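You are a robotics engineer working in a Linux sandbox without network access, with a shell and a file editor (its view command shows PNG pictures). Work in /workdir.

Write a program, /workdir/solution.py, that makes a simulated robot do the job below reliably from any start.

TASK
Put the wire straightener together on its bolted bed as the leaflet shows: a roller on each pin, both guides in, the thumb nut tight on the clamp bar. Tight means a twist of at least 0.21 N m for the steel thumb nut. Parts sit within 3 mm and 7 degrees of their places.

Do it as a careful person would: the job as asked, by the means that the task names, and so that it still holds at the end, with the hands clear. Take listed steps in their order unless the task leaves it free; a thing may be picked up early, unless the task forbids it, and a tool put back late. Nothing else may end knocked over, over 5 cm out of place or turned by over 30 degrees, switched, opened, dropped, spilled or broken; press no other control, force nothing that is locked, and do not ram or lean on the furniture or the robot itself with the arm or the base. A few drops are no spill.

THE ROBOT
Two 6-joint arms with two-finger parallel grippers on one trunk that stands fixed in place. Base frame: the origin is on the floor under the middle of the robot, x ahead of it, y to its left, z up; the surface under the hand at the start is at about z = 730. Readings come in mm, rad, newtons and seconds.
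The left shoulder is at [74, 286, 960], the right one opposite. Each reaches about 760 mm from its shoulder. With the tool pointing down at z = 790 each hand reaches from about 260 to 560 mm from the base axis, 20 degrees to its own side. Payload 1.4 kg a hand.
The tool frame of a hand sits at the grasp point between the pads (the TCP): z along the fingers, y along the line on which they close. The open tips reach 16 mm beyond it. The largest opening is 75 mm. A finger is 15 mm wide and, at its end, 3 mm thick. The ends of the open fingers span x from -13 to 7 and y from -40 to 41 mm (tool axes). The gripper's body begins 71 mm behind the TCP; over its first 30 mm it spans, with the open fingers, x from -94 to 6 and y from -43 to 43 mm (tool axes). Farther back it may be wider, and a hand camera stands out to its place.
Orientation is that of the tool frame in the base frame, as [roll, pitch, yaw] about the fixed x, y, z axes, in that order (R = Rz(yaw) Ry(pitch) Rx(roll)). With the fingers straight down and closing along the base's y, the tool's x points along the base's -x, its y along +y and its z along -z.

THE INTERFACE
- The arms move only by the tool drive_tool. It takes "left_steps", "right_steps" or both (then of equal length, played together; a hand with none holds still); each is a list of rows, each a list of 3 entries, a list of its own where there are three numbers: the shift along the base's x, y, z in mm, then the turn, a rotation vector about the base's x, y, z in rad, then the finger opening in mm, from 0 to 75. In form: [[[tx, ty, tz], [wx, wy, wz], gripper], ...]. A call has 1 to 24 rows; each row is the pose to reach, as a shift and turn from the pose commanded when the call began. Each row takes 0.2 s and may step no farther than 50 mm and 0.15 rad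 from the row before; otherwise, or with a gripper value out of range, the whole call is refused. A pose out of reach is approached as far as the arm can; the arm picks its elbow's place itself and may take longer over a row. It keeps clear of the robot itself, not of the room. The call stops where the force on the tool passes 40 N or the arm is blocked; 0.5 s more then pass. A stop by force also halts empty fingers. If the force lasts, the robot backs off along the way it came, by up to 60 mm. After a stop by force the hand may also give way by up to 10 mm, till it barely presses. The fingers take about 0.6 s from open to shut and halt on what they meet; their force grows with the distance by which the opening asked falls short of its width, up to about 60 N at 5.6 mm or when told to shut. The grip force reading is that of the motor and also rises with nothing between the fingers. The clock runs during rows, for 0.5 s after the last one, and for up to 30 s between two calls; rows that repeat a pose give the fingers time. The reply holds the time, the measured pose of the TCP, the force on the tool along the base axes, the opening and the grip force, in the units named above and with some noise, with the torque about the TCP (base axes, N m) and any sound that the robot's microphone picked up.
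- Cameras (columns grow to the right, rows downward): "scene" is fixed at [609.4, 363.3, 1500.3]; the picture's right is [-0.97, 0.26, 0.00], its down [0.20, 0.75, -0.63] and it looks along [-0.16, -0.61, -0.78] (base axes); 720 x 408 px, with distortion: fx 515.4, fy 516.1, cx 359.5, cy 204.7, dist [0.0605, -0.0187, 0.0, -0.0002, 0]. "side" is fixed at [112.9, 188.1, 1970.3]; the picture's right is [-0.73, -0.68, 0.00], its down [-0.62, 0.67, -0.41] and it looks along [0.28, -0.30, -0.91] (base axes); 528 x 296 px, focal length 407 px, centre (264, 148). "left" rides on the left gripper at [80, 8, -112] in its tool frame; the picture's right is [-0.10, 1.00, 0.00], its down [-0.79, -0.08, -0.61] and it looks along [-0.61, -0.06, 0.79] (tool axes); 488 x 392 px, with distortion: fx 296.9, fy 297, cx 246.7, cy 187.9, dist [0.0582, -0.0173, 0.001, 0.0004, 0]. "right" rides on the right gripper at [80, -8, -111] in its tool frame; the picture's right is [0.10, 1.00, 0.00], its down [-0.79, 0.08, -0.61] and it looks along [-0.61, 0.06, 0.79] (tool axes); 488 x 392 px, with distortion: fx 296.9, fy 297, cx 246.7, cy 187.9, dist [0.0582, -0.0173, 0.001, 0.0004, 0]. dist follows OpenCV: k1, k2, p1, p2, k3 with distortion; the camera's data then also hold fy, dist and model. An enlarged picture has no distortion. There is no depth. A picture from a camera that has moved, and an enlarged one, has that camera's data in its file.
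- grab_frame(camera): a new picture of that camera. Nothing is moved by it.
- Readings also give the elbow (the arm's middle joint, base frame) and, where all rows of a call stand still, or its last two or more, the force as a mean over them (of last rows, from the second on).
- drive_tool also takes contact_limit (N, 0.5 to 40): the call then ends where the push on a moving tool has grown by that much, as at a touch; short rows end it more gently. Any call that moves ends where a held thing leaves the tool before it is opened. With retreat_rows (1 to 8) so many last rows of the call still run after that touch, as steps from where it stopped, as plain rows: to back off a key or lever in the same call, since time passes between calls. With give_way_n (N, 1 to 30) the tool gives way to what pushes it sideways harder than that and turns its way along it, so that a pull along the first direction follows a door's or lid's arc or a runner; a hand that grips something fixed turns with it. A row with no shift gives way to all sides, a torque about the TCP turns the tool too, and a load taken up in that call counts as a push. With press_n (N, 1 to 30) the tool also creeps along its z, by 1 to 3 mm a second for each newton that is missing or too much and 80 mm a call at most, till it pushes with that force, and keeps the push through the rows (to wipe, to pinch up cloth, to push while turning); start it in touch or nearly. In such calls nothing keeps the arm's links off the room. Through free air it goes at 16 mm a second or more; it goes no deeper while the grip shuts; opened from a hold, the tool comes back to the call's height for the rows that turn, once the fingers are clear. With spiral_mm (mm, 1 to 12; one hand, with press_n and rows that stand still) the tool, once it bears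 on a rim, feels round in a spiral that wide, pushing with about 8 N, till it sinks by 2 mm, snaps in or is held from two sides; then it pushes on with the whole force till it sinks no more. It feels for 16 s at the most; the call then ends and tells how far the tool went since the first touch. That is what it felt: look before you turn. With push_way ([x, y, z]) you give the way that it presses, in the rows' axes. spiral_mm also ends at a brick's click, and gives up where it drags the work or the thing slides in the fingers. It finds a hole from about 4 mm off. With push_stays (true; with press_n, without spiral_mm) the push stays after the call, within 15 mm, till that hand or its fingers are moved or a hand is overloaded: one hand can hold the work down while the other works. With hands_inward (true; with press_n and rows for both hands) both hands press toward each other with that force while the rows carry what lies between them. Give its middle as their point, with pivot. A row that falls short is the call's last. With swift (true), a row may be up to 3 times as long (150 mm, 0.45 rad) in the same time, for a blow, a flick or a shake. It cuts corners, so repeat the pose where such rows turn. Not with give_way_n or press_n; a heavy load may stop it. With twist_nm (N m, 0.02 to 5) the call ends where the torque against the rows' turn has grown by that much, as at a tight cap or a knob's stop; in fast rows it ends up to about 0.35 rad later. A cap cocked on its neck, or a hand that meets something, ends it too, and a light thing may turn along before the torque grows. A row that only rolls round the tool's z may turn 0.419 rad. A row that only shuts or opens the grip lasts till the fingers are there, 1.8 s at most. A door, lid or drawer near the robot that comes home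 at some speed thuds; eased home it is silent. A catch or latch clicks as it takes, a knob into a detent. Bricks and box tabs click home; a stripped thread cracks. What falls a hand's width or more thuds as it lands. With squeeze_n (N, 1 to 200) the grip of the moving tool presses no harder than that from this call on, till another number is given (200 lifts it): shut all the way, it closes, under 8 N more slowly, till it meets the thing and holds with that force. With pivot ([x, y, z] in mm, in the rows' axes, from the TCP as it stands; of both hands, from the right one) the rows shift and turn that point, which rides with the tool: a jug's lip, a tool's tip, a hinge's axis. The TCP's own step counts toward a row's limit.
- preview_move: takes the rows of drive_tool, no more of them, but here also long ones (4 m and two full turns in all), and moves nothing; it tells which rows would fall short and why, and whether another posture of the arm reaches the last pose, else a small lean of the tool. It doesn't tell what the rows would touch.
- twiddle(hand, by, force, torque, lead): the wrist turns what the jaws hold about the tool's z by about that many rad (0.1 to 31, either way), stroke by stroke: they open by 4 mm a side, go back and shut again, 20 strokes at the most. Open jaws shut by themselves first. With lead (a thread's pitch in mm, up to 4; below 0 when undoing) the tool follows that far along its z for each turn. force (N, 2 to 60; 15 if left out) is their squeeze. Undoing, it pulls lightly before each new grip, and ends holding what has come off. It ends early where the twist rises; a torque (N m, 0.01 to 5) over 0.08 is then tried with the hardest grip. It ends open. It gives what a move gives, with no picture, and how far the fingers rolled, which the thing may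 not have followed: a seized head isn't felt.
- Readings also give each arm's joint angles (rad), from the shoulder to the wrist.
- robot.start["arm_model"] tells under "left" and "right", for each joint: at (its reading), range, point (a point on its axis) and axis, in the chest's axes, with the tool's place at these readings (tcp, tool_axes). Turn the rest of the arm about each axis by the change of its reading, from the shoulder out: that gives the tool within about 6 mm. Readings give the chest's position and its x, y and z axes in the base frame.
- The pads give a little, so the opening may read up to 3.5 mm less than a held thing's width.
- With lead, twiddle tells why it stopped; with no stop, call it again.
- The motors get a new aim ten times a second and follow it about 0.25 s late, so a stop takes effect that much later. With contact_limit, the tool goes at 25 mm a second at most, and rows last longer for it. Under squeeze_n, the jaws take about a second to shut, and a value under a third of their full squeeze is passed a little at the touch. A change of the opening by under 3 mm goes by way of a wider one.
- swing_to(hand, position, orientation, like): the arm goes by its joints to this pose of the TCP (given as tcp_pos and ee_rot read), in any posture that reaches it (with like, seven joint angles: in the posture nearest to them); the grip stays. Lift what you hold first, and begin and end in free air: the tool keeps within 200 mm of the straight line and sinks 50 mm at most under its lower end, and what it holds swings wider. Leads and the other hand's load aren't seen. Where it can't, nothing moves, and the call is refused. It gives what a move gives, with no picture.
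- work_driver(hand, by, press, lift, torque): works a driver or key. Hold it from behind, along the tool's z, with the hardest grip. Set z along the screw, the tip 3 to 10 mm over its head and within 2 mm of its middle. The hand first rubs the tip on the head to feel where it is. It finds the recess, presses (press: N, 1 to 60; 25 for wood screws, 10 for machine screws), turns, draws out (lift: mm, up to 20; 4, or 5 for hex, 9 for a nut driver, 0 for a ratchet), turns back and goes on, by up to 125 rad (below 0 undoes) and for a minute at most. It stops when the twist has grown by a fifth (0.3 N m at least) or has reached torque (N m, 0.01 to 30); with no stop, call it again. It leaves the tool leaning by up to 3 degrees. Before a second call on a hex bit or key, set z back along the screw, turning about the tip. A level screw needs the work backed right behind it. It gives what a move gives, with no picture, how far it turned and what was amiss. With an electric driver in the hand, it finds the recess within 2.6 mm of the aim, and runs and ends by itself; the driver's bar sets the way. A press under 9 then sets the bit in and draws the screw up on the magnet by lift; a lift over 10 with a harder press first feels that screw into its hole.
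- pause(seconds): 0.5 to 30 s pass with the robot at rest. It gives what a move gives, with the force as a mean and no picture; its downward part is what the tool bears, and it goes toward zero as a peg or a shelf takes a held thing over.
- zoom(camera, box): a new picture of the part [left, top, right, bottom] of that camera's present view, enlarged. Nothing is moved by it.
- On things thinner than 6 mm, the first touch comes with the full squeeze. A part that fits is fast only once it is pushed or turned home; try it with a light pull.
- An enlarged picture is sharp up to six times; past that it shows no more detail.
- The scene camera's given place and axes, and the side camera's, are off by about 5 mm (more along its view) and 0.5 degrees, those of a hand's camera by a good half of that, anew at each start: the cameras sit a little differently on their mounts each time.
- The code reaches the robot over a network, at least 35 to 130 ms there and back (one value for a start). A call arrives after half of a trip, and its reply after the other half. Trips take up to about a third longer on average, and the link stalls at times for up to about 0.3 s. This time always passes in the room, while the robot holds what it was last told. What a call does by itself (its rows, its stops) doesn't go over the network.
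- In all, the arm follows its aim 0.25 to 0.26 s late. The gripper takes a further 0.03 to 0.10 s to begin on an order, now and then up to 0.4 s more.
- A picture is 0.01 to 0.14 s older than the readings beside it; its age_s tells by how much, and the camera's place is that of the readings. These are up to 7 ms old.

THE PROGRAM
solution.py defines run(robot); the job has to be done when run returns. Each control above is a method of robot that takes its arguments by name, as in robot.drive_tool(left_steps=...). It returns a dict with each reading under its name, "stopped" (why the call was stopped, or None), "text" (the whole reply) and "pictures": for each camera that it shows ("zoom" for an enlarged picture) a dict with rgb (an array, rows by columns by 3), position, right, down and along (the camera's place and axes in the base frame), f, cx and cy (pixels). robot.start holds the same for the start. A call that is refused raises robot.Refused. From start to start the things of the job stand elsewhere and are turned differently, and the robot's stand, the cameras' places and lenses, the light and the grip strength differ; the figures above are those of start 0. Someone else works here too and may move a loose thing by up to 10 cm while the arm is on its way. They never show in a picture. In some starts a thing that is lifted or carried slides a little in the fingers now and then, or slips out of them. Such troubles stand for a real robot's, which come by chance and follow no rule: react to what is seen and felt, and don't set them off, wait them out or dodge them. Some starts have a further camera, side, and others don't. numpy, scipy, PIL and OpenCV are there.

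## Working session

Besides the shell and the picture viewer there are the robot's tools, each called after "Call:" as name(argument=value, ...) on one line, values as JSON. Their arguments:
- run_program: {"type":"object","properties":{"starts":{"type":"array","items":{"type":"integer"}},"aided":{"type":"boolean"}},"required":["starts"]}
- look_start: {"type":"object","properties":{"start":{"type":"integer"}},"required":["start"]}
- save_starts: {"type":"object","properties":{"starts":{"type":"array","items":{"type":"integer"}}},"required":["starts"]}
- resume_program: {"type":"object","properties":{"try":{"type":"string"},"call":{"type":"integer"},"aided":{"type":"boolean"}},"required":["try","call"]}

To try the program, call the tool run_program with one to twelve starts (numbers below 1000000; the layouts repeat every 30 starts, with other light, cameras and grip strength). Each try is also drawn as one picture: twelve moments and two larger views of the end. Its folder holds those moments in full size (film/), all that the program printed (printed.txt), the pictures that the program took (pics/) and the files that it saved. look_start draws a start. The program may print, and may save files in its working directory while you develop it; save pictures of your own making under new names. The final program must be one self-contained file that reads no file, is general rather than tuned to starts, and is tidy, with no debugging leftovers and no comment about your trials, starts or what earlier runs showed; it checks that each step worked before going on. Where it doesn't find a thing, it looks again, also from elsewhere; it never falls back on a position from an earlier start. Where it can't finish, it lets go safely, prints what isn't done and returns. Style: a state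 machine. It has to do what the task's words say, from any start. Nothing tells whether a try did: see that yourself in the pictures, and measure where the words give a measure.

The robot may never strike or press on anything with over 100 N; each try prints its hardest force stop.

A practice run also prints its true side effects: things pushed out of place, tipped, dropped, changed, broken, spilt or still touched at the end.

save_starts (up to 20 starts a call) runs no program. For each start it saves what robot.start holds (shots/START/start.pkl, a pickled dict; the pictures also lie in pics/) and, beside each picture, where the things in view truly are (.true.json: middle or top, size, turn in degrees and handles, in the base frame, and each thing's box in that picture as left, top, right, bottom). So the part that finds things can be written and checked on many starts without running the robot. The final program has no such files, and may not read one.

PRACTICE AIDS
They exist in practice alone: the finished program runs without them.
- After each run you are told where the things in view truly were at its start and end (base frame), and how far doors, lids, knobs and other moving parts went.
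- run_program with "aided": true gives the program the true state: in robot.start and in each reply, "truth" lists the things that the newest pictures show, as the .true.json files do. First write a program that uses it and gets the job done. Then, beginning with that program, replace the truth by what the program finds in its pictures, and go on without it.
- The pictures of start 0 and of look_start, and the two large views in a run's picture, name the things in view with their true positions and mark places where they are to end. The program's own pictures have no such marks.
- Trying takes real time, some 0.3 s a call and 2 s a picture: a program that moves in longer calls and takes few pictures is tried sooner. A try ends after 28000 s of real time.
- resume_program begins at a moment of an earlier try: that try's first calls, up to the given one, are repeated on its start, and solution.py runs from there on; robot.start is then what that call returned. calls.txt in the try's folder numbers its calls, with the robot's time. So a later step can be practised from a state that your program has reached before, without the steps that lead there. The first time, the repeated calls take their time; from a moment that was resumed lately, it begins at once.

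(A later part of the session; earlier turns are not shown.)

Call:
run_program(starts=[0,1,2,4,5,7,9,12], aided=true)

```text
start 0: the program ran to its end; ended at 2754 s after 2136 calls; force stops 0; side effects: none; picture: runs/020_start0/film.png
truly, at the start (base frame, mm): slide block middle [392.0, -102.0, 738.0], turned -67.0 degrees; axle pin middle [362.0, -192.0, 763.0], turned -91.0 degrees; grooved roller middle [326.0, 96.0, 737.0], turned -173.0 degrees; axle pin middle [400.0, -193.0, 763.0], turned -91.0 degrees; grooved roller middle [299.0, -147.0, 737.0], turned 178.0 degrees; axle pin middle [438.0, -193.0, 763.0], turned -91.0 degrees; grooved roller middle [429.0, -295.0, 737.0], turned 151.0 degrees; axle pin middle [476.0, -194.0, 763.0], turned -91.0 degrees; grooved roller middle [316.0, -381.0, 737.0], turned -77.0 degrees; axle pin middle [514.0, -195.0, 763.0], turned -91.0 degrees; grooved roller middle [450.0, -358.0, 737.0], turned -98.0 degrees; wire guide middle [249.0, -284.0, 748.0], turned 70.0 degrees; wire guide middle [595.0, 54.0, 748.0], turned -50.0 degrees; clamp bar middle [593.0, -180.0, 736.0], turned -46.0 degrees; steel thumb nut middle [603.0, -267.0, 737.0], turned 159.0 degrees; pin rack middle [438.0, -193.0, 743.0], turned -91.0 degrees
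truly, at the end (base frame, mm): slide block middle [523.0, -20.0, 748.0], turned -90.0 degrees; axle pin middle [514.0, 6.0, 761.0], turned -85.0 degrees; grooved roller middle [320.0, 63.0, 737.0], turned -171.0 degrees; axle pin middle [514.0, -45.0, 761.0], turned -69.0 degrees; grooved roller middle [299.0, -147.0, 737.0], turned 178.0 degrees; axle pin middle [483.0, 32.0, 761.0], turned -64.0 degrees; grooved roller middle [515.0, 6.0, 763.0], turned 168.0 degrees; axle pin middle [483.0, -72.0, 761.0], turned -69.0 degrees; grooved roller middle [316.0, -381.0, 737.0], turned -77.0 degrees; axle pin middle [483.0, -20.0, 761.0], turned -72.0 degrees; grooved roller middle [508.0, -56.0, 771.0], turned -41.0 degrees; wire guide middle [249.0, -284.0, 748.0], turned 70.0 degrees; wire guide middle [595.0, 54.0, 748.0], turned -50.0 degrees; clamp bar middle [559.0, -21.0, 762.0], turned -90.0 degrees; steel thumb nut middle [558.0, -20.0, 775.0], turned -161.0 degrees; copper reel middle [390.0, 295.0, 740.0], turned -90.0 degrees
truly, parts that move: brown reel box right front ear turns from 90 (shut) to 0 (open) degrees: -0 at the start, -0 to -0 on the way, -0 at the end
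Setback in INSERT: the roller does not go in
Setback in INSERT: the roller does not go in
Setback in INSERT: the roller does not go in
Setback in INSERT: the roller does not go in
Setback in CHECK: the roller is not in its place
Setback in INSERT: the roller does not go in
Setback in INSERT: the roller does not go in
Setback in INSERT: the roller does not go in
Setback in INSERT: the roller does not go in
Setback in INSERT: the roller does not go in
Setback in INSERT: the roller does not go in
Setback in INSERT: the roller does not go in
Setback in INSERT: the roller does not go in
Not done: a roller is not in its place.
Not done: a roller is not in its place.
Not done: a roller is not in its place.
Not done: a roller is not in its place.
Not done: a guide is not in its place.
Not done: a guide is not in its place.

start 1: the program ran to its end; ended at 177 s after 116 calls; force stops 0; side effects: none; picture: runs/020_start1/film.png
truly, at the start (base frame, mm): slide block middle [475.0, 188.0, 738.0], turned -25.0 degrees; axle pin middle [321.0, -178.0, 763.0], turned -94.0 degrees; grooved roller middle [332.0, -396.0, 737.0], turned -77.0 degrees; axle pin middle [359.0, -181.0, 763.0], turned -94.0 degrees; grooved roller middle [225.0, -59.0, 737.0], turned 154.0 degrees; axle pin middle [397.0, -184.0, 763.0], turned -94.0 degrees; grooved roller middle [580.0, -390.0, 737.0], turned 23.0 degrees; axle pin middle [434.0, -186.0, 763.0], turned -94.0 degrees; grooved roller middle [452.0, -342.0, 737.0], turned 112.0 degrees; axle pin middle [472.0, -189.0, 763.0], turned -94.0 degrees; grooved roller middle [354.0, -258.0, 737.0], turned 135.0 degrees; wire guide middle [545.0, -327.0, 748.0], turned 50.0 degrees; wire guide middle [351.0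, 116.0, 748.0], turned -140.0 degrees; clamp bar middle [572.0, -20.0, 736.0], turned 113.0 degrees; steel thumb nut middle [556.0, -193.0, 737.0], turned 117.0 degrees; pin rack middle [397.0, -184.0, 743.0], turned -94.0 degrees
truly, at the end (base frame, mm): slide block middle [472.0, -33.0, 753.0], turned -90.0 degrees; axle pin middle [321.0, -178.0, 763.0], turned -94.0 degrees; grooved roller middle [332.0, -396.0, 737.0], turned -77.0 degrees; axle pin middle [359.0, -181.0, 763.0], turned -94.0 degrees; grooved roller middle [225.0, -59.0, 737.0], turned 154.0 degrees; axle pin middle [397.0, -184.0, 763.0], turned -94.0 degrees; grooved roller middle [580.0, -390.0, 737.0], turned 23.0 degrees; axle pin middle [434.0, -186.0, 763.0], turned -94.0 degrees; grooved roller middle [452.0, -342.0, 737.0], turned 112.0 degrees; axle pin middle [472.0, -189.0, 763.0], turned -94.0 degrees; grooved roller middle [354.0, -258.0, 737.0], turned 135.0 degrees; wire guide middle [545.0, -327.0, 748.0], turned 50.0 degrees; wire guide middle [351.0, 116.0, 748.0], turned -140.0 degrees; clamp bar middle [572.0, -20.0, 736.0], turned 113.0 degrees; steel thumb nut middle [556.0, -193.0, 737.0], turned 117.0 degrees; brown reel box right front ear middle [275.0, 413.0, 731.0], turned to -0.0 degrees (shut 90.0, open 0.0)
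truly, parts that move: brown reel box right front ear turns from 90 (shut) to 0 (open) degrees: -0 at the start, -0 to -0 on the way, -0 at the end
Setback in GRASP: stopped in row 4 (left hand): the held thing left the tool; the commanded pose is now the measured one
Setback in CHOOSE: no slide block can be brought to its place
Setback in CHOOSE: no slide block can be brought to its place
Setback in CHOOSE: no slide block can be brought to its place
Setback in CHOOSE: no slide block can be brought to its place
Not done: a slide block is not in its place.
Not done: a clamp bar is not in its place.
Not done: a thumb nut is not in its place.
Not done: a pin is not in its place.
Not done: a pin is not in its place.
Not done: a pin is not in its place.
Not done: a pin is not in its place.
Not done: a pin is not in its place.
Not done: a roller is not in its place.
Not done: a roller is not in its place.
Not done: a roller is not in its place.
Not done: a roller is not in its place.
Not done: a roller is not in its place.
Not done: a guide is not in its place.
Not done: a guide is not in its place.
Not done: the thumb nut is not tight.

start 2: the program ran to its end; ended at 2868 s after 1873 calls; force stops 0; side effects: none; picture: runs/020_start2/film.png
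truly, at the start (base frame, mm): slide block middle [325.0, -9.0, 738.0], turned -78.0 degrees; axle pin middle [388.0, -186.0, 763.0], turned -90.0 degrees; grooved roller middle [307.0, -199.0, 737.0], turned 133.0 degrees; axle pin middle [426.0, -186.0, 763.0], turned -90.0 degrees; grooved roller middle [398.0, -336.0, 737.0], turned -20.0 degrees; axle pin middle [464.0, -186.0, 763.0], turned -90.0 degrees; grooved roller middle [441.0, -255.0, 737.0], turned -21.0 degrees; axle pin middle [502.0, -186.0, 763.0], turned -90.0 degrees; grooved roller middle [347.0, -273.0, 737.0], turned -13.0 degrees; axle pin middle [540.0, -186.0, 763.0], turned -90.0 degrees; grooved roller middle [557.0, -298.0, 737.0], turned -91.0 degrees; wire guide middle [277.0, -263.0, 748.0], turned -95.0 degrees; wire guide middle [462.0, -331.0, 748.0], turned -43.0 degrees; clamp bar middle [466.0, -390.0, 736.0], turned 137.0 degrees; steel thumb nut middle [394.0, -84.0, 737.0], turned 53.0 degrees; pin rack middle [464.0, -186.0, 743.0], turned -90.0 degrees
truly, at the end (base frame, mm): slide block middle [523.0, -20.0, 748.0], turned -90.0 degrees; axle pin middle [483.0, -20.0, 761.0], turned -80.0 degrees; grooved roller middle [483.0, -72.0, 763.0], turned 150.0 degrees; axle pin middle [513.0, -46.0, 761.0], turned -76.0 degrees; grooved roller middle [513.0, -47.0, 763.0], turned 15.0 degrees; axle pin middle [513.0, 6.0, 761.0], turned -71.0 degrees; grooved roller middle [484.0, -20.0, 763.0], turned -5.0 degrees; axle pin middle [483.0, 32.0, 761.0], turned -60.0 degrees; grooved roller middle [484.0, 32.0, 763.0], turned 6.0 degrees; axle pin middle [483.0, -72.0, 761.0], turned -69.0 degrees; grooved roller middle [514.0, 6.0, 763.0], turned -83.0 degrees; wire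 guide middle [314.0, -264.0, 738.0], turned -87.0 degrees; wire guide middle [499.0, -119.0, 758.0], turned -92.0 degrees; clamp bar middle [558.0, -20.0, 762.0], turned -90.0 degrees; steel thumb nut middle [558.0, -20.0, 775.0], turned 58.0 degrees; copper reel middle [390.0, 295.0, 740.0], turned -90.0 degrees
Setback in GRASP: stopped in row 6 (right hand): the held thing left the tool; the commanded pose is now the measured one
Setback in GRASP: stopped in row 6 (right hand): the held thing left the tool; the commanded pose is now the measured one
Setback in INSERT: the roller does not go in
Setback in INSERT: the roller does not go in
Setback in CARRY: the roller slipped out
Setback in INSERT: the roller does not go in
Setback in INSERT: the roller does not go in
Setback in INSERT: the roller does not go in
Setback in GRASP: stopped in row 6 (right hand): the held thing left the tool; the commanded pose is now the measured one
Setback in INSERT: the roller does not go in
Setback in INSERT: the roller does not go in
Setback in GRASP: stopped in row 6 (right hand): the held thing left the tool; the commanded pose is now the measured one
Setback in INSERT: the roller does not go in
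Setback in INSERT: the roller does not go in
Setback in GRASP: stopped in row 6 (right hand): the held thing left the tool; the commanded pose is now the measured one
Setback in APPROACH: the guide is not where it was
Setback in APPROACH: the guide is not where it was
Setback in APPROACH: the guide is not where it was
Setback in APPROACH: the guide is not where it was
Setback in APPROACH: the guide is not where it was
Setback in APPROACH: the guide is not where it was
Setback in APPROACH: the guide is not where it was
Setback in APPROACH: the guide is not where it was
Not done: a guide is not in its place.

start 4: the program ran to its end; ended at 1508 s after 1035 calls; force stops 0; side effects: none; picture: runs/020_start4/film.png
truly, at the start (base frame, mm): slide block middle [407.0, 108.0, 738.0], turned 15.0 degrees; axle pin middle [403.0, -234.0, 763.0], turned -90.0 degrees; grooved roller middle [342.0, -182.0, 737.0], turned 84.0 degrees; axle pin middle [441.0, -234.0, 763.0], turned -90.0 degrees; grooved roller middle [361.0, -322.0, 737.0], turned -6.0 degrees; axle pin middle [479.0, -234.0, 763.0], turned -90.0 degrees; grooved roller middle [320.0, -460.0, 737.0], turned 103.0 degrees; axle pin middle [517.0, -234.0, 763.0], turned -90.0 degrees; grooved roller middle [505.0, -435.0, 737.0], turned 124.0 degrees; axle pin middle [555.0, -235.0, 763.0], turned -90.0 degrees; grooved roller middle [542.0, -324.0, 737.0], turned -121.0 degrees; wire guide middle [531.0, 133.0, 748.0], turned -103.0 degrees; wire guide middle [368.0, -380.0, 748.0], turned 149.0 degrees; clamp bar middle [344.0, -33.0, 736.0], turned -95.0 degrees; steel thumb nut middle [621.0, -323.0, 737.0], turned 172.0 degrees; pin rack middle [479.0, -234.0, 743.0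], turned -90.0 degrees
truly, at the end (base frame, mm): slide block middle [523.0, -71.0, 748.0], turned -90.0 degrees; axle pin middle [483.0, -18.0, 761.0], turned -70.0 degrees; grooved roller middle [514.0, -97.0, 763.0], turned 74.0 degrees; axle pin middle [484.0, -122.0, 761.0], turned -71.0 degrees; grooved roller middle [484.0, -70.0, 763.0], turned 18.0 degrees; axle pin middle [484.0, -70.0, 761.0], turned -69.0 degrees; grooved roller middle [483.0, -18.0, 763.0], turned -162.0 degrees; axle pin middle [514.0, -97.0, 761.0], turned -69.0 degrees; grooved roller middle [484.0, -122.0, 763.0], turned -123.0 degrees; axle pin middle [514.0, -45.0, 761.0], turned -59.0 degrees; grooved roller middle [514.0, -45.0, 763.0], turned -117.0 degrees; wire guide middle [499.0, 29.0, 758.0], turned -90.0 degrees; wire guide middle [499.0, -169.0, 758.0], turned -90.0 degrees; clamp bar middle [558.0, -70.0, 762.0], turned -90.0 degrees; steel thumb nut middle [558.0, -70.0, 775.0], turned -143.0 degrees; brown reel box inner wall middle [268.0, 480.0, 731.0], turned to -0.0 degrees (shut 90.0, open 0.0)
truly, parts that move: brown reel box inner wall turns from 90 (shut) to 0 (open) degrees: -0 at the start, -0 to -0 on the way, -0 at the end; brown reel box wall top turns from 90 (shut) to 0 (open) degrees: -0 at the start, -0 to -0 on the way, -0 at the end
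Setback in INSERT: the thumb nut's place is out of this hand's reach
Setback in INSERT: the roller does not go in
Setback in INSERT: the roller does not go in
Setback in CARRY: the roller slipped out
Setback in INSERT: the roller does not go in

start 5: the program ran to its end; ended at 2999 s after 2263 calls; force stops 0; side effects: none; picture: runs/020_start5/film.png
truly, at the start (base frame, mm): slide block middle [510.0, 170.0, 738.0], turned -74.0 degrees; axle pin middle [429.0, -280.0, 763.0], turned -56.0 degrees; grooved roller middle [346.0, -279.0, 737.0], turned 42.0 degrees; axle pin middle [461.0, -259.0, 763.0], turned -56.0 degrees; grooved roller middle [648.0, -247.0, 737.0], turned -171.0 degrees; axle pin middle [492.0, -238.0, 763.0], turned -56.0 degrees; grooved roller middle [433.0, -75.0, 737.0], turned -127.0 degrees; axle pin middle [524.0, -217.0, 763.0], turned -56.0 degrees; grooved roller middle [643.0, -325.0, 737.0], turned -32.0 degrees; axle pin middle [555.0, -196.0, 763.0], turned -56.0 degrees; grooved roller middle [426.0, -401.0, 737.0], turned -54.0 degrees; wire guide middle [292.0, -322.0, 748.0], turned 59.0 degrees; wire guide middle [499.0, -19.0, 748.0], turned -1.0 degrees; clamp bar middle [755.0, -255.0, 736.0], turned 100.0 degrees; steel thumb nut middle [318.0, -219.0, 737.0], turned 138.0 degrees; pin rack middle [492.0, -238.0, 743.0], turned -56.0 degrees
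truly, at the end (base frame, mm): slide block middle [573.0, -21.0, 748.0], turned -90.0 degrees; axle pin middle [533.0, 32.0, 761.0], turned -13.0 degrees; grooved roller middle [563.0, -46.0, 763.0], turned 71.0 degrees; axle pin middle [533.0, -72.0, 761.0], turned -26.0 degrees; grooved roller middle [648.0, -247.0, 737.0], turned -171.0 degrees; axle pin middle [533.0, -20.0, 761.0], turned -33.0 degrees; grooved roller middle [563.0, 5.0, 763.0], turned -122.0 degrees; axle pin middle [564.0, 5.0, 761.0], turned -34.0 degrees; grooved roller middle [643.0, -325.0, 737.0], turned -32.0 degrees; axle pin middle [564.0, -46.0, 761.0], turned -41.0 degrees; grooved roller middle [341.0, 34.0, 737.0], turned -18.0 degrees; wire guide middle [292.0, -322.0, 748.0], turned 59.0 degrees; wire guide middle [499.0, -19.0, 748.0], turned -1.0 degrees; clamp bar middle [608.0, -20.0, 762.0], turned 91.0 degrees; steel thumb nut middle [608.0, -20.0, 775.0], turned 78.0 degrees; copper reel middle [440.0, 295.0, 740.0], turned -90.0 degrees
Setback in TIGHTEN: stopped in row 18 (right hand): the held thing left the tool; the commanded pose is now the measured one
Setback in TIGHTEN: stopped in row 7 (right hand): the held thing left the tool; the commanded pose is now the measured one
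Setback in TIGHTEN: stopped in row 4 (right hand): the held thing left the tool; the commanded pose is now the measured one
Setback in TIGHTEN: the fingers missed the thumb nut
Setback in TIGHTEN: stopped in row 6 (right hand): the held thing left the tool; the commanded pose is now the measured one
Setback in TIGHTEN: stopped in row 7 (right hand): the held thing left the tool; the commanded pose is now the measured one
Setback in TIGHTEN: stopped in row 7 (right hand): the held thing left the tool; the commanded pose is now the measured one
Setback in TIGHTEN: stopped in row 6 (right hand): the held thing left the tool; the commanded pose is now the measured one
Setback in INSERT: the roller does not go in
Setback in INSERT: the roller does not go in
Setback in INSERT: the roller does not go in
Setback in INSERT: the roller does not go in
Setback in INSERT: the roller does not go in
Setback in GRASP: the roller is not where it was
Setback in INSERT: the roller does not go in
Setback in INSERT: the roller does not go in
Setback in INSERT: the roller does not go in
Setback in INSERT: the roller does not go in
Setback in INSERT: the roller does not go in
Setback in INSERT: the roller does not go in
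Setback in INSERT: the roller does not go in
Setback in INSERT: the roller does not go in
Not done: a roller is not in its place.
Not done: a roller is not in its place.
Not done: a roller is not in its place.
Not done: a guide is not in its place.
Not done: a guide is not in its place.

start 7: the program ran to its end; ended at 253 s after 167 calls; force stops 0; side effects: none; picture: runs/020_start7/film.png
truly, at the start (base frame, mm): slide block middle [656.0, 154.0, 738.0], turned 175.0 degrees; axle pin middle [432.0, -192.0, 763.0], turned -100.0 degrees; grooved roller middle [437.0, -360.0, 737.0], turned 129.0 degrees; axle pin middle [469.0, -198.0, 763.0], turned -100.0 degrees; grooved roller middle [485.0, -286.0, 737.0], turned 108.0 degrees; axle pin middle [507.0, -205.0, 763.0], turned -100.0 degrees; grooved roller middle [325.0, -252.0, 737.0], turned -129.0 degrees; axle pin middle [544.0, -211.0, 763.0], turned -100.0 degrees; grooved roller middle [504.0, -380.0, 737.0], turned 144.0 degrees; axle pin middle [582.0, -217.0, 763.0], turned -100.0 degrees; grooved roller middle [578.0, -386.0, 737.0], turned -106.0 degrees; wire guide middle [492.0, 23.0, 748.0], turned 111.0 degrees; wire guide middle [643.0, -268.0, 748.0], turned -96.0 degrees; clamp bar middle [555.0, -328.0, 736.0], turned -86.0 degrees; steel thumb nut middle [376.0, 16.0, 737.0], turned 26.0 degrees; pin rack middle [507.0, -205.0, 743.0], turned -100.0 degrees
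truly, at the end (base frame, mm): slide block middle [345.0, -83.0, 738.0], turned 30.0 degrees; axle pin middle [432.0, -192.0, 763.0], turned -100.0 degrees; grooved roller middle [437.0, -360.0, 737.0], turned 129.0 degrees; axle pin middle [469.0, -198.0, 763.0], turned -100.0 degrees; grooved roller middle [485.0, -286.0, 737.0], turned 108.0 degrees; axle pin middle [507.0, -205.0, 763.0], turned -100.0 degrees; grooved roller middle [325.0, -252.0, 737.0], turned -129.0 degrees; axle pin middle [544.0, -211.0, 763.0], turned -100.0 degrees; grooved roller middle [504.0, -380.0, 737.0], turned 144.0 degrees; axle pin middle [582.0, -217.0, 763.0], turned -100.0 degrees; grooved roller middle [578.0, -386.0, 737.0], turned -106.0 degrees; wire guide middle [492.0, 23.0, 748.0], turned 111.0 degrees; wire guide middle [643.0, -268.0, 748.0], turned -96.0 degrees; clamp bar middle [555.0, -328.0, 736.0], turned -86.0 degrees; steel thumb nut middle [376.0, 16.0, 737.0], turned 26.0 degrees; copper reel middle [440.0, 295.0, 740.0], turned -90.0 degrees
truly, parts that move: brown reel box right front ear turns from 90 (shut) to 0 (open) degrees: -0 at the start, -0 to -0 on the way, -0 at the end
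Setback in GRASP: the fingers missed the slide block
Setback in APPROACH: the slide block is not where it was
Setback in APPROACH: the slide block is not where it was
Setback in APPROACH: the slide block is not where it was
Setback in APPROACH: the slide block is not where it was
Setback in APPROACH: the slide block is not where it was
Setback in APPROACH: the slide block is not where it was
Setback in APPROACH: the slide block is not where it was
Not done: a slide block is not in its place.
Not done: a clamp bar is not in its place.
Not done: a thumb nut is not in its place.
Not done: a pin is not in its place.
Not done: a pin is not in its place.
Not done: a pin is not in its place.
Not done: a pin is not in its place.
Not done: a pin is not in its place.
Not done: a roller is not in its place.
Not done: a roller is not in its place.
Not done: a roller is not in its place.
Not done: a roller is not in its place.
Not done: a roller is not in its place.
Not done: a guide is not in its place.
Not done: a guide is not in its place.
Not done: the thumb nut is not tight.

start 9: the program ran to its end; ended at 283 s after 188 calls; force stops 1, the hardest at 53 N; side effects: none; picture: runs/020_start9/film.png
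truly, at the start (base frame, mm): slide block middle [267.0, 68.0, 738.0], turned -158.0 degrees; axle pin middle [438.0, 26.0, 763.0], turned -43.0 degrees; grooved roller middle [648.0, -26.0, 737.0], turned -38.0 degrees; axle pin middle [464.0, 53.0, 763.0], turned -43.0 degrees; grooved roller middle [523.0, 19.0, 737.0], turned 55.0 degrees; axle pin middle [490.0, 81.0, 763.0], turned -43.0 degrees; grooved roller middle [684.0, 72.0, 737.0], turned -122.0 degrees; axle pin middle [516.0, 109.0, 763.0], turned -43.0 degrees; grooved roller middle [489.0, -45.0, 737.0], turned 82.0 degrees; axle pin middle [542.0, 136.0, 763.0], turned -43.0 degrees; grooved roller middle [312.0, -14.0, 737.0], turned 118.0 degrees; wire guide middle [399.0, 115.0, 748.0], turned -115.0 degrees; wire guide middle [621.0, 102.0, 748.0], turned 109.0 degrees; clamp bar middle [586.0, -67.0, 736.0], turned -173.0 degrees; steel thumb nut middle [270.0, 237.0, 737.0], turned -95.0 degrees; pin rack middle [490.0, 81.0, 743.0], turned -43.0 degrees
truly, at the end (base frame, mm): slide block middle [267.0, 68.0, 738.0], turned -158.0 degrees; axle pin middle [438.0, 26.0, 763.0], turned -43.0 degrees; grooved roller middle [648.0, -26.0, 737.0], turned -38.0 degrees; axle pin middle [464.0, 53.0, 763.0], turned -43.0 degrees; grooved roller middle [523.0, 19.0, 737.0], turned 55.0 degrees; axle pin middle [490.0, 81.0, 763.0], turned -43.0 degrees; grooved roller middle [684.0, 72.0, 737.0], turned -122.0 degrees; axle pin middle [516.0, 109.0, 763.0], turned -43.0 degrees; grooved roller middle [489.0, -45.0, 737.0], turned 82.0 degrees; axle pin middle [542.0, 136.0, 763.0], turned -43.0 degrees; grooved roller middle [312.0, -14.0, 737.0], turned 118.0 degrees; wire guide middle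 [399.0, 115.0, 748.0], turned -115.0 degrees; wire guide middle [621.0, 102.0, 748.0], turned 109.0 degrees; clamp bar middle [586.0, -67.0, 736.0], turned -173.0 degrees; steel thumb nut middle [270.0, 237.0, 737.0], turned -95.0 degrees; pin rack middle [490.0, 81.0, 743.0], turned -43.0 degrees
Setback in GRASP: the fingers missed the slide block
Setback in GRASP: the fingers missed the slide block
Setback in GRASP: the fingers missed the slide block
Setback in SURVEY: stopped in row 5 (left hand): the arm was blocked (arm near the other arm); the commanded pose is now the measured one
Setback in GRASP: the fingers missed the slide block
Setback in SURVEY: stopped in row 2 (left hand): the arm was blocked (arm near the other arm); the commanded pose is now the measured one
Setback in RECOVER: stopped in row 3 (left hand): the force on the tool passed its limit at 53 N (the readings are from after the stop) (hand on the other arm); the commanded pose is now the measured one
Setback in RECOVER: stopped in row 4 (right hand): the arm was blocked (forearm on the other arm); the commanded pose is now the measured one
Setback in RECOVER: stopped in row 3 (right hand): the arm was blocked; the commanded pose is now the measured one
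Not done: a slide block is not in its place.
Not done: a clamp bar is not in its place.
Not done: a thumb nut is not in its place.
Not done: a pin is not in its place.
Not done: a pin is not in its place.
Not done: a pin is not in its place.
Not done: a pin is not in its place.
Not done: a pin is not in its place.
Not done: a roller is not in its place.
Not done: a roller is not in its place.
Not done: a roller is not in its place.
Not done: a roller is not in its place.
Not done: a roller is not in its place.
Not done: a guide is not in its place.
Not done: a guide is not in its place.
Not done: the thumb nut is not tight.
Setback in FINISH: stopped in row 3 (right hand): the arm was blocked; the commanded pose is now the measured one

start 12: the program ran to its end; ended at 2082 s after 1564 calls; force stops 0; side effects: none; picture: runs/020_start12/film.png
truly, at the start (base frame, mm): slide block middle [375.0, 178.0, 738.0], turned 58.0 degrees; axle pin middle [396.0, -214.0, 763.0], turned -78.0 degrees; grooved roller middle [493.0, -343.0, 737.0], turned -82.0 degrees; axle pin middle [433.0, -206.0, 763.0], turned -78.0 degrees; grooved roller middle [426.0, -308.0, 737.0], turned -90.0 degrees; axle pin middle [470.0, -198.0, 763.0], turned -78.0 degrees; grooved roller middle [373.0, 35.0, 737.0], turned 16.0 degrees; axle pin middle [507.0, -190.0, 763.0], turned -78.0 degrees; grooved roller middle [306.0, -336.0, 737.0], turned -134.0 degrees; axle pin middle [544.0, -182.0, 763.0], turned -78.0 degrees; grooved roller middle [618.0, -132.0, 737.0], turned -92.0 degrees; wire guide middle [400.0, -55.0, 748.0], turned 37.0 degrees; wire guide middle [258.0, 64.0, 748.0], turned -44.0 degrees; clamp bar middle [378.0, -401.0, 736.0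], turned 133.0 degrees; steel thumb nut middle [598.0, -320.0, 737.0], turned 83.0 degrees; pin rack middle [470.0, -198.0, 743.0], turned -78.0 degrees
truly, at the end (base frame, mm): slide block middle [523.0, -20.0, 748.0], turned -90.0 degrees; axle pin middle [483.0, 32.0, 761.0], turned -67.0 degrees; grooved roller middle [514.0, -47.0, 763.0], turned -48.0 degrees; axle pin middle [484.0, -72.0, 761.0], turned -67.0 degrees; grooved roller middle [513.0, 6.0, 763.0], turned -79.0 degrees; axle pin middle [483.0, -20.0, 761.0], turned -62.0 degrees; grooved roller middle [484.0, -20.0, 763.0], turned -21.0 degrees; axle pin middle [514.0, -46.0, 761.0], turned -60.0 degrees; grooved roller middle [483.0, -72.0, 763.0], turned -99.0 degrees; axle pin middle [513.0, 6.0, 761.0], turned -49.0 degrees; grooved roller middle [484.0, 32.0, 763.0], turned -102.0 degrees; wire guide middle [498.0, 79.0, 758.0], turned 89.0 degrees; wire guide middle [499.0, -119.0, 758.0], turned -91.0 degrees; clamp bar middle [559.0, -20.0, 762.0], turned -91.0 degrees; steel thumb nut middle [558.0, -20.0, 775.0], turned 120.0 degrees; copper reel middle [390.0, 295.0, 740.0], turned -90.0 degrees
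Setback in CARRY: the roller slipped out
Setback in INSERT: the roller does not go in
Setback in INSERT: the roller does not go in
Setback in INSERT: the roller does not go in
Setback in INSERT: the roller does not go in
Setback in INSERT: the roller does not go in
Setback in INSERT: the roller does not go in
Setback in INSERT: the roller does not go in
Setback in INSERT: the roller does not go in
```

```bash
cd /workdir; ls runs | tail -9; for s in 0 2 4 5 12; do echo == $s; grep -E "DEPTH roller" runs/020_start$s/log.txt | sed -E 's/ +/ /g' | head -14 | cut -c1-140; done
```

```text
019_start7
020_start0
020_start1
020_start12
020_start2
020_start4
020_start5
020_start7
020_start9
== 0
 414 697.3 DEPTH roller try 0 aim [0. 0.] seen 2.0 [0. 0.6] kin 4.0 truth [-8.5 19.8 59. ] yaw 176 tilt 2
 422 706.8 DEPTH roller try 1 aim [-0. -0.8] seen 2.0 [ 1.3 -1.1] kin 3.1 truth [-7.5 18.8 59. ] yaw 176 tilt 1
 430 715.5 DEPTH roller try 2 aim [-1.2 -0.5] seen 2.0 [0.8 1.6] kin 3.8 truth [-7.5 20.8 59. ] yaw 176 tilt 2
 438 724.4 DEPTH roller try 3 aim [-1.8 -1.5] seen 1.9 [ 0.1 -0.2] kin 3.6 truth [-8.5 19.8 59. ] yaw 176 tilt 2
 446 733.5 DEPTH roller try 4 aim [-2.7 -1.6] seen 1.8 [-2.4 -0.8] kin 3.0 truth [-11.5 18.8 59. ] yaw 176 tilt 2
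 454 742.1 DEPTH roller try 5 aim [-1.7 -1.5] seen 2.0 [-0.1 0.1] kin 3.5 truth [-8.5 19.8 59. ] yaw 176 tilt 2
 462 751.0 DEPTH roller try 6 aim [-2.1 -2.2] seen 1.9 [-2. -1.6] kin 3.1 truth [-10.5 17.8 59. ] yaw 176 tilt 2
 470 759.9 DEPTH roller try 7 aim [-1.9 0. ] seen 1.9 [0.4 1.1] kin 3.3 truth [-8.5 20.8 59. ] yaw 175 tilt 2
 478 768.7 DEPTH roller try 8 aim [-3. -0.3] seen 1.9 [0.1 1. ] kin 3.1 truth [-8.5 20.8 59. ] yaw 175 tilt 2
 486 777.4 DEPTH roller try 9 aim [-2.5 -2.6] seen 1.9 [-0.7 -1.3] kin 2.9 truth [-9.5 18.8 59. ] yaw 175 tilt 2
 494 786.6 DEPTH roller try 10 aim [-3.8 -0.2] seen 1.8 [-1.5 0.7] kin 3.0 truth [-10.5 20.8 59. ] yaw 176 tilt 2
 502 795.6 DEPTH roller try 11 aim [-0.2 -1.1] seen 2.0 [2.6 0.5] kin 3.3 truth [-6.5 19.8 59. ] yaw 175 tilt 2
 528 837.2 DEPTH roller try 0 aim [0. 0.] seen 2.0 [3.8 2. ] kin 3.5 truth [-5.5 21.8 58. ] yaw 165 tilt 2
 536 845.8 DEPTH roller try 1 aim [-1. -1.] seen 1.7 [-0. -0.] kin 3.3 truth [-8.5 20.8 59. ] yaw 165 tilt 1
== 2
 450 787.4 DEPTH roller try 0 aim [0. 0.] seen 1.6 [1.8 0.8] kin 4.2 truth [-7.5 32. 59. ] yaw -72 tilt 2
 458 796.4 DEPTH roller try 1 aim [-1.1 -0.4] seen 1.8 [0.7 0.3] kin 3.6 truth [-8.5 31. 59. ] yaw -72 tilt 1
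 466 805.4 DEPTH roller try 2 aim [-1.9 -0.8] seen 1.7 [-0.4 -0.2] kin 3.2 truth [-9.5 31. 59. ] yaw -72 tilt 2
 474 814.1 DEPTH roller try 3 aim [-1.9 -0.6] seen 1.9 [-0. 0.6] kin 3.2 truth [-7.5 32. 59. ] yaw -72 tilt 2
 482 823.4 DEPTH roller try 4 aim [-1.6 -2.1] seen 1.6 [ 0.2 -1.2] kin 3.2 truth [-8.5 30. 59. ] yaw -72 tilt 2
 490 832.6 DEPTH roller try 5 aim [-3.2 -0.7] seen 1.8 [-1. 0.3] kin 2.5 truth [-9.5 31. 59. ] yaw -72 tilt 2
 498 841.8 DEPTH roller try 6 aim [-3.2 -2.2] seen 1.7 [-1.5 -0.8] kin 2.7 truth [-10.5 30. 59. ] yaw -72 tilt 2
 506 851.2 DEPTH roller try 7 aim [-2.1 0.8] seen 1.6 [-2.4 -0.1] kin 3.5 truth [-10.5 31. 59. ] yaw -72 tilt 1
 514 860.4 DEPTH roller try 8 aim [-1.1 1.8] seen 1.6 [-0. 1.6] kin 3.2 truth [-8.5 33. 59. ] yaw -72 tilt 1
 522 869.4 DEPTH roller try 9 aim [ 0.5 -1.2] seen 1.8 [ 1. -0.5] kin 4.1 truth [-6.5 31. 59. ] yaw -72 tilt 1
 530 878.1 DEPTH roller try 10 aim [-0.3 -2.6] seen 1.5 [ 1.5 -1.4] kin 3.6 truth [-6.5 30. 59. ] yaw -72 tilt 2
 538 887.2 DEPTH roller try 11 aim [-2. -3.] seen 1.7 [-0.9 -1.5] kin 2.4 truth [-9.5 29. 59. ] yaw -72 tilt 2
 565 930.4 DEPTH roller try 0 aim [0. 0.] seen 2.3 [1.7 2.3] kin 3.8 truth [-6.5 33. 59. ] yaw -64 tilt 2
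 573 939.0 DEPTH roller try 1 aim [-0.8 -1. ] seen 2.1 [-0.6 -1.8] kin 4.1 truth [-9.5 29. 59. ] yaw -65 tilt 2
== 4
 486 797.3 DEPTH roller try 0 aim [0. 0.] seen 2.3 [1.8 0.8] kin 4.7 truth [-14. 18.9 59. ] yaw -117 tilt 2
 494 806.1 DEPTH roller try 1 aim [-1.2 -0.4] seen 2.1 [0.7 0.5] kin 4.0 truth [-14. 18.9 59. ] yaw -117 tilt 2
 502 815.1 DEPTH roller try 2 aim [-1.9 -0.9] seen 2.2 [-0.3 0.4] kin 3.3 truth [-15. 18.9 59. ] yaw -117 tilt 2
 510 823.8 DEPTH roller try 3 aim [-1.8 -1.7] seen 2.1 [ 0.1 -1.7] kin 2.6 truth [-15. 16.9 59. ] yaw -117 tilt 2
 518 832.8 DEPTH roller try 4 aim [-2.7 -0.8] seen 2.2 [-1.4 0.3] kin 3.0 truth [-16. 18.9 59. ] yaw -117 tilt 2
 526 841.8 DEPTH roller try 5 aim [-1.2 -1.6] seen 2.1 [ 0.9 -0.6] kin 3.3 truth [-14. 17.9 59. ] yaw -117 tilt 2
 534 850.8 DEPTH roller try 6 aim [-2.8 -1.6] seen 2.2 [-0.7 0.2] kin 3.0 truth [-16. 18.9 59. ] yaw -117 tilt 2
 542 859.8 DEPTH roller try 7 aim [-2.2 0.6] seen 2.2 [-2.7 0.2] kin 3.6 truth [-18. 19. 59.] yaw -117 tilt 2
 550 868.8 DEPTH roller try 8 aim [-1.2 1.5] seen 2.1 [-1. 1.7] kin 3.5 truth [-16. 19.9 59. ] yaw -117 tilt 2
 558 877.4 DEPTH roller try 9 aim [-1.6 -1.8] seen 2.0 [-0.3 -0.8] kin 3.2 truth [-16. 17.9 59. ] yaw -117 tilt 2
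 566 886.6 DEPTH roller try 10 aim [-0.2 1.3] seen 2.2 [1.7 2.2] kin 3.2 truth [-13. 20.9 59. ] yaw -117 tilt 2
 574 895.2 DEPTH roller try 11 aim [-2.9 -2.5] seen 2.1 [-2.1 -2.2] kin 4.0 truth [-18. 16. 59.] yaw -117 tilt 2
 601 939.1 DEPTH roller try 0 aim [0. 0.] seen 2.1 [1. 0.3] kin 4.5 truth [-14. 18.9 59. ] yaw -116 tilt 2
 609 947.9 DEPTH roller try 1 aim [-1. -0.4] seen 2.2 [0.6 0.6] kin 4.0 truth [-15. 18.9 59. ] yaw -116 tilt 2
== 5
 726 1201.5 DEPTH roller try 0 aim [0. 0.] seen 7.1 [0.7 0.7] kin 7.0 truth [ 0. 23.2 54. ] yaw -122 tilt 1
 753 1234.2 DEPTH roller try 0 aim [0. 0.] seen 1.8 [1.6 0.2] kin 4.4 truth [ -0.2 -29.8 59. ] yaw 73 tilt 2
 761 1242.6 DEPTH roller try 1 aim [-1. -0.1] seen 1.9 [0.7 1.4] kin 4.4 truth [ -0.2 -28.8 59. ] yaw 73 tilt 2
 769 1250.9 DEPTH roller try 2 aim [-1.5 -1.1] seen 1.6 [ 0.6 -0.7] kin 3.0 truth [ -1.2 -30.8 59. ] yaw 73 tilt 2
 777 1259.7 DEPTH roller try 3 aim [-2.4 -0.6] seen 1.5 [-1.7 -0.4] kin 2.9 truth [ -2.2 -30.8 59. ] yaw 73 tilt 2
 785 1268.0 DEPTH roller try 4 aim [-1.7 -0.2] seen 1.7 [1.3 0.4] kin 3.3 truth [ -0.2 -29.8 59. ] yaw 73 tilt 2
 793 1276.6 DEPTH roller try 5 aim [-2.6 -0.3] seen 1.7 [-1.3 0.9] kin 3.2 truth [ -3.2 -29.8 59. ] yaw 73 tilt 2
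 801 1285.2 DEPTH roller try 6 aim [-1.9 -1.3] seen 2.0 [ 0.1 -0.8] kin 3.3 truth [ -1.2 -31.8 59. ] yaw 73 tilt 2
 809 1293.7 DEPTH roller try 7 aim [-2.4 -0.4] seen 2.0 [-0.6 0.4] kin 2.9 truth [ -2.2 -29.8 59. ] yaw 73 tilt 2
 817 1302.0 DEPTH roller try 8 aim [-2.3 -2.7] seen 1.6 [-1. -2.2] kin 2.9 truth [ -2.2 -32.8 59. ] yaw 73 tilt 2
 825 1310.6 DEPTH roller try 9 aim [-0.1 -2.4] seen 1.7 [ 1.5 -1.6] kin 3.0 truth [ -0.2 -31.8 59. ] yaw 73 tilt 2
 833 1319.0 DEPTH roller try 10 aim [-2.1 1.3] seen 1.8 [0.2 2.1] kin 3.5 truth [ -1.2 -27.8 59. ] yaw 73 tilt 2
 841 1327.6 DEPTH roller try 11 aim [-3.7 0.7] seen 1.5 [-1.3 0.4] kin 2.6 truth [ -2.2 -29.8 59. ] yaw 73 tilt 2
 867 1365.0 DEPTH roller try 0 aim [0. 0.] seen 2.0 [2. 1.7] kin 4.2 truth [ -0.2 -28.8 59. ] yaw 72 tilt 2
== 12
 438 748.0 DEPTH roller try 0 aim [0. 0.] seen 2.3 [1.4 1.6] kin 4.0 truth [-21.1 20.7 59. ] yaw -69 tilt 2
 446 756.8 DEPTH roller try 1 aim [-0.7 -0.8] seen 2.4 [-0.5 -0.1] kin 3.3 truth [-23.1 18.7 59. ] yaw -70 tilt 1
 454 765.8 DEPTH roller try 2 aim [ 0. -1.] seen 2.4 [-1. -1.1] kin 3.8 truth [-23.1 16.7 59. ] yaw -70 tilt 1
 462 774.3 DEPTH roller try 3 aim [ 0.8 -0.3] seen 2.2 [2.7 0.9] kin 3.5 truth [-19.1 18.7 59. ] yaw -70 tilt 2
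 470 783.2 DEPTH roller try 4 aim [-0.2 -0.8] seen 2.2 [ 1. -0.4] kin 4.2 truth [-21.1 17.7 59. ] yaw -70 tilt 2
 478 791.9 DEPTH roller try 5 aim [-1.5 0.4] seen 2.2 [0.3 1.1] kin 3.5 truth [-21.1 19.7 59. ] yaw -70 tilt 2
 486 800.5 DEPTH roller try 6 aim [-2.7 0.2] seen 2.2 [-1.6 -0.1] kin 3.3 truth [-23.1 18.7 59. ] yaw -70 tilt 1
 494 809.1 DEPTH roller try 7 aim [-0.8 -1.7] seen 2.2 [ 0.7 -0.3] kin 3.6 truth [-21.1 17.7 59. ] yaw -70 tilt 2
 502 818.0 DEPTH roller try 8 aim [-2.4 0.7] seen 2.3 [0.2 1.7] kin 3.5 truth [-22.1 19.7 59. ] yaw -70 tilt 2
 510 826.6 DEPTH roller try 9 aim [-1.5 -2.9] seen 2.3 [-0.6 -1. ] kin 3.2 truth [-22.1 17.7 59. ] yaw -70 tilt 2
 518 835.2 DEPTH roller try 10 aim [-3. 0.2] seen 2.2 [-0.3 1.6] kin 2.8 truth [-22.1 19.7 59. ] yaw -70 tilt 2
 526 844.0 DEPTH roller try 11 aim [-1.1 -3.4] seen 2.2 [ 0.4 -1.4] kin 3.1 truth [-21.1 16.7 59. ] yaw -70 tilt 2
 553 885.0 DEPTH roller try 0 aim [0. 0.] seen 2.0 [1.6 0.9] kin 4.2 truth [-20.1 18.7 59. ] yaw -69 tilt 2
 561 893.5 DEPTH roller try 1 aim [-1. -0.5] seen 2.3 [1.9 1.5] kin 3.6 truth [-19.1 19.7 59. ] yaw -69 tilt 2
```

```bash
cd /workdir; ls; wc -l src/*.py; cat src/p1*.py
```

```text
build.sh
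dev
old
pics
runs
shots
solution.py
src
start0
   119 src/debug.py
     4 src/ed.py
    31 src/lib.py
   198 src/p1_geometry.py
   171 src/p2_things.py
   218 src/p3_vision.py
   230 src/p4_finding.py
   270 src/p5_arm.py
   275 src/p6_planning.py
   694 src/p7_job.py
    26 src/rec.py
  2236 total
"""Puts the wire straightener together on its bolted bed.

All places are kept in the bed's frame: origin under the middle of the plate, x toward the
stud, y to the left, z up from the table; lengths are in mm and angles in rad. The scene camera
finds the bed and the parts. Each arm is calibrated against the bed with its own camera, which
then guides every grasp and every fit. A state machine works through the leaflet's steps.
"""
import collections
import copy
import enum
import itertools
from dataclasses import dataclass, field

import cv2
import numpy as np
from scipy.ndimage import maximum_filter
from scipy.optimize import least_squares
from scipy.spatial import ConvexHull
from scipy.spatial.transform import Rotation

DEG = np.pi / 180
X, Y, Z = np.eye(3)
inv, norm = np.linalg.inv, np.linalg.norm


# ---------------------------------------------------------------------------- rigid motions

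def pose_of(rotation=None, position=(0, 0, 0)):
    pose = np.eye(4)
    if rotation is not None:
        pose[:3, :3] = rotation
    pose[:3, 3] = position
    return pose


def shift(*position):
    return pose_of(None, np.hstack(position))


def about(axis, angles):
    """Turns about a unit axis through the origin, one 4 x 4 matrix for each angle."""
    angles = np.asarray(angles, float)[..., None, None]
    cross = np.zeros((4, 4))
    cross[:3, :3] = np.cross(np.eye(3), axis)
    return np.eye(4) + np.sin(angles) * cross + (1 - np.cos(angles)) * (cross @ cross)


def apply(pose, points):
    return np.asarray(points, float) @ pose[:3, :3].T + pose[:3, 3]


def motion(twist, pivot=(0, 0, 0)):
    """The motion that shifts the pivot by twist[:3] and turns about it by twist[3:]."""
    rotation = Rotation.from_rotvec(twist[3:]).as_matrix()
    return pose_of(rotation, pivot - rotation @ pivot + twist[:3])


def twist_of(move, pivot=(0, 0, 0)):
    return np.r_[apply(move, pivot) - pivot, Rotation.from_matrix(move[:3, :3]).as_rotvec()]


def between(start, end):
    """Shift and rotation vector that take one pose to another."""
    return twist_of(end @ inv(start), start[:3, 3])


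def yaw_of(pose):
    return np.arctan2(pose[1, 0], pose[0, 0])


def wrap(angle, period=2 * np.pi):
    return (angle + period / 2) % period - period / 2


def spread(xy, z, tilt, yaw):
    """How far a pose may be off, as six standard deviations (angles given in degrees)."""
    return np.array([xy, xy, z, tilt * DEG, tilt * DEG, yaw * DEG])


# ---------------------------------------------------------------------------- shapes

class Solid:
    """A convex body, by its corners and its face planes."""

    def __init__(self, corners, planes=None):
        self.corners = np.asarray(corners, float)
        if planes is None:
            planes = np.unique(ConvexHull(self.corners).equations.round(5), axis=0)
        self.planes = planes

    def moved(self, pose):
        return Solid(apply(pose, self.corners), self.planes @ inv(pose))

    def distance(self, points):
        return (points @ self.planes[:, :3].T + self.planes[:, 3]).max(-1)

    def skin(self, step):
        """Points about one step apart all over the surface."""
        found = []
        for triangle in self.corners[ConvexHull(self.corners).simplices]:
            n = int(np.ceil(norm(triangle - triangle[[1, 2, 0]], axis=1).max() / step * 2))
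            shares = [(i, j, n - i - j) for i in range(n + 1) for j in range(n + 1 - i)]
            found.append(np.array(shares) / n @ triangle)
        kept = list(self.corners)
        for point in np.vstack(found):
            if norm(np.array(kept) - point, axis=1).min() > step * 0.85:
                kept.append(point)
        return np.array(kept)


def cuboid(xs, ys, zs):
    return Solid(list(itertools.product(xs, ys, zs)))


def polygon(radius, sides, x=0, y=0):
    angles = (np.arange(sides) + 0.5) * 2 * np.pi / sides
    return np.c_[x + radius * np.cos(angles), y + radius * np.sin(angles)]


def prism(outline, zs):
    return Solid([(x, y, z) for x, y in outline for z in zs])


def hidden(eye, points, solids, slack=0.12):
    """Which of the points lie behind or inside one of the solids, seen from the eye."""
    if not solids or not len(points):
        return np.zeros(len(points), bool)
    planes = np.vstack([solid.planes for solid in solids])
    starts = np.cumsum([0] + [len(solid.planes) for solid in solids[:-1]])
    here = points @ planes[:, :3].T + planes[:, 3] + slack
    change = planes[:, :3] @ eye + planes[:, 3] + slack - here
    crossing = -here / np.where(abs(change) < 1e-9, 1e-9, change)
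    enter = np.maximum.reduceat(np.where(change <= -1e-9, crossing, 0), starts, axis=1)
    leave = np.minimum.reduceat(np.where(change > -1e-9, crossing, 1), starts, axis=1)
    return (leave > np.maximum(enter, 0)).any(1)


class Shape:
    """The edges and the solids of a rigid thing, in its own frame."""

    def __init__(self, step):
        self.step = step
        self.samples = np.empty((0, 6))     # point and tangent
        self.rounds = []                    # cylinders, whose outline depends on the eye
        self.solids = []

    def sampled(self, start, end):
        start, way = np.array(start, float), np.subtract(end, start)
        n = max(2, round(norm(way) / self.step))
        shares = (np.arange(n)[:, None] + 0.5) / n
        return np.c_[start + shares * way, np.tile(way / norm(way), (n, 1))]

    def line(self, *corners):
        for start, end in zip(corners, corners[1:]):
            self.samples = np.vstack([self.samples, self.sampled(start, end)])

    def loop(self, outline, z):
        self.line(*[(x, y, z) for x, y in [*outline, outline[0]]])

    def ring(self, x, y, z, radius, pose=np.eye(4), density=1.5):
        ways = polygon(1, round(density * 2 * np.pi * radius / self.step))
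        points = np.c_[(x, y) + radius * ways, np.full(len(ways), z)]
        tangents = np.c_[-ways[:, 1], ways[:, 0], np.zeros(len(ways))]
        rows = np.c_[apply(pose, points), tangents @ pose[:3, :3].T]
        self.samples = np.vstack([self.samples, rows])

    def prism(self, outline, low, high):
        self.loop(outline, low)
        self.loop(outline, high)
        for x, y in outline:
            self.line((x, y, low), (x, y, high))
        self.solids.append(prism(outline, (low, high)))

    def box(self, xs, ys, zs):
        self.prism([(xs[0], ys[0]), (xs[1], ys[0]), (xs[1], ys[1]), (xs[0], ys[1])], *zs)

    def cylinder(self, x, y, low, high, radius, chamfer=0.0):
        self.rounds.append((x, y, low + chamfer, high - chamfer, radius))
        levels = [(low, radius - chamfer), (low + chamfer, radius),
                  (high - chamfer, radius), (high, radius - chamfer)]
        for z, r in sorted(set(levels)):
            self.ring(x, y, z, r, density=1)
        self.solids.append(Solid([(*p, z) for z, r in levels for p in polygon(r, 24, x, y)]))

    def edges(self, eye):
        """The edge samples that the thing itself does not hide from the eye."""
        rows = [self.samples]
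        for x, y, low, high, radius in self.rounds:
            toward = np.arctan2(eye[1] - y, eye[0] - x)
            half = np.arccos(radius / max(radius, np.hypot(eye[0] - x, eye[1] - y)))
            for angle in (toward - half, toward + half):
                foot = (x + radius * np.cos(angle), y + radius * np.sin(angle))
                rows.append(self.sampled((*foot, low), (*foot, high)))
        rows = np.vstack(rows)
        return rows[~hidden(eye, rows[:, :3], self.solids)]

    def placed(self, pose):
        return [solid.moved(pose) for solid in self.solids]
```

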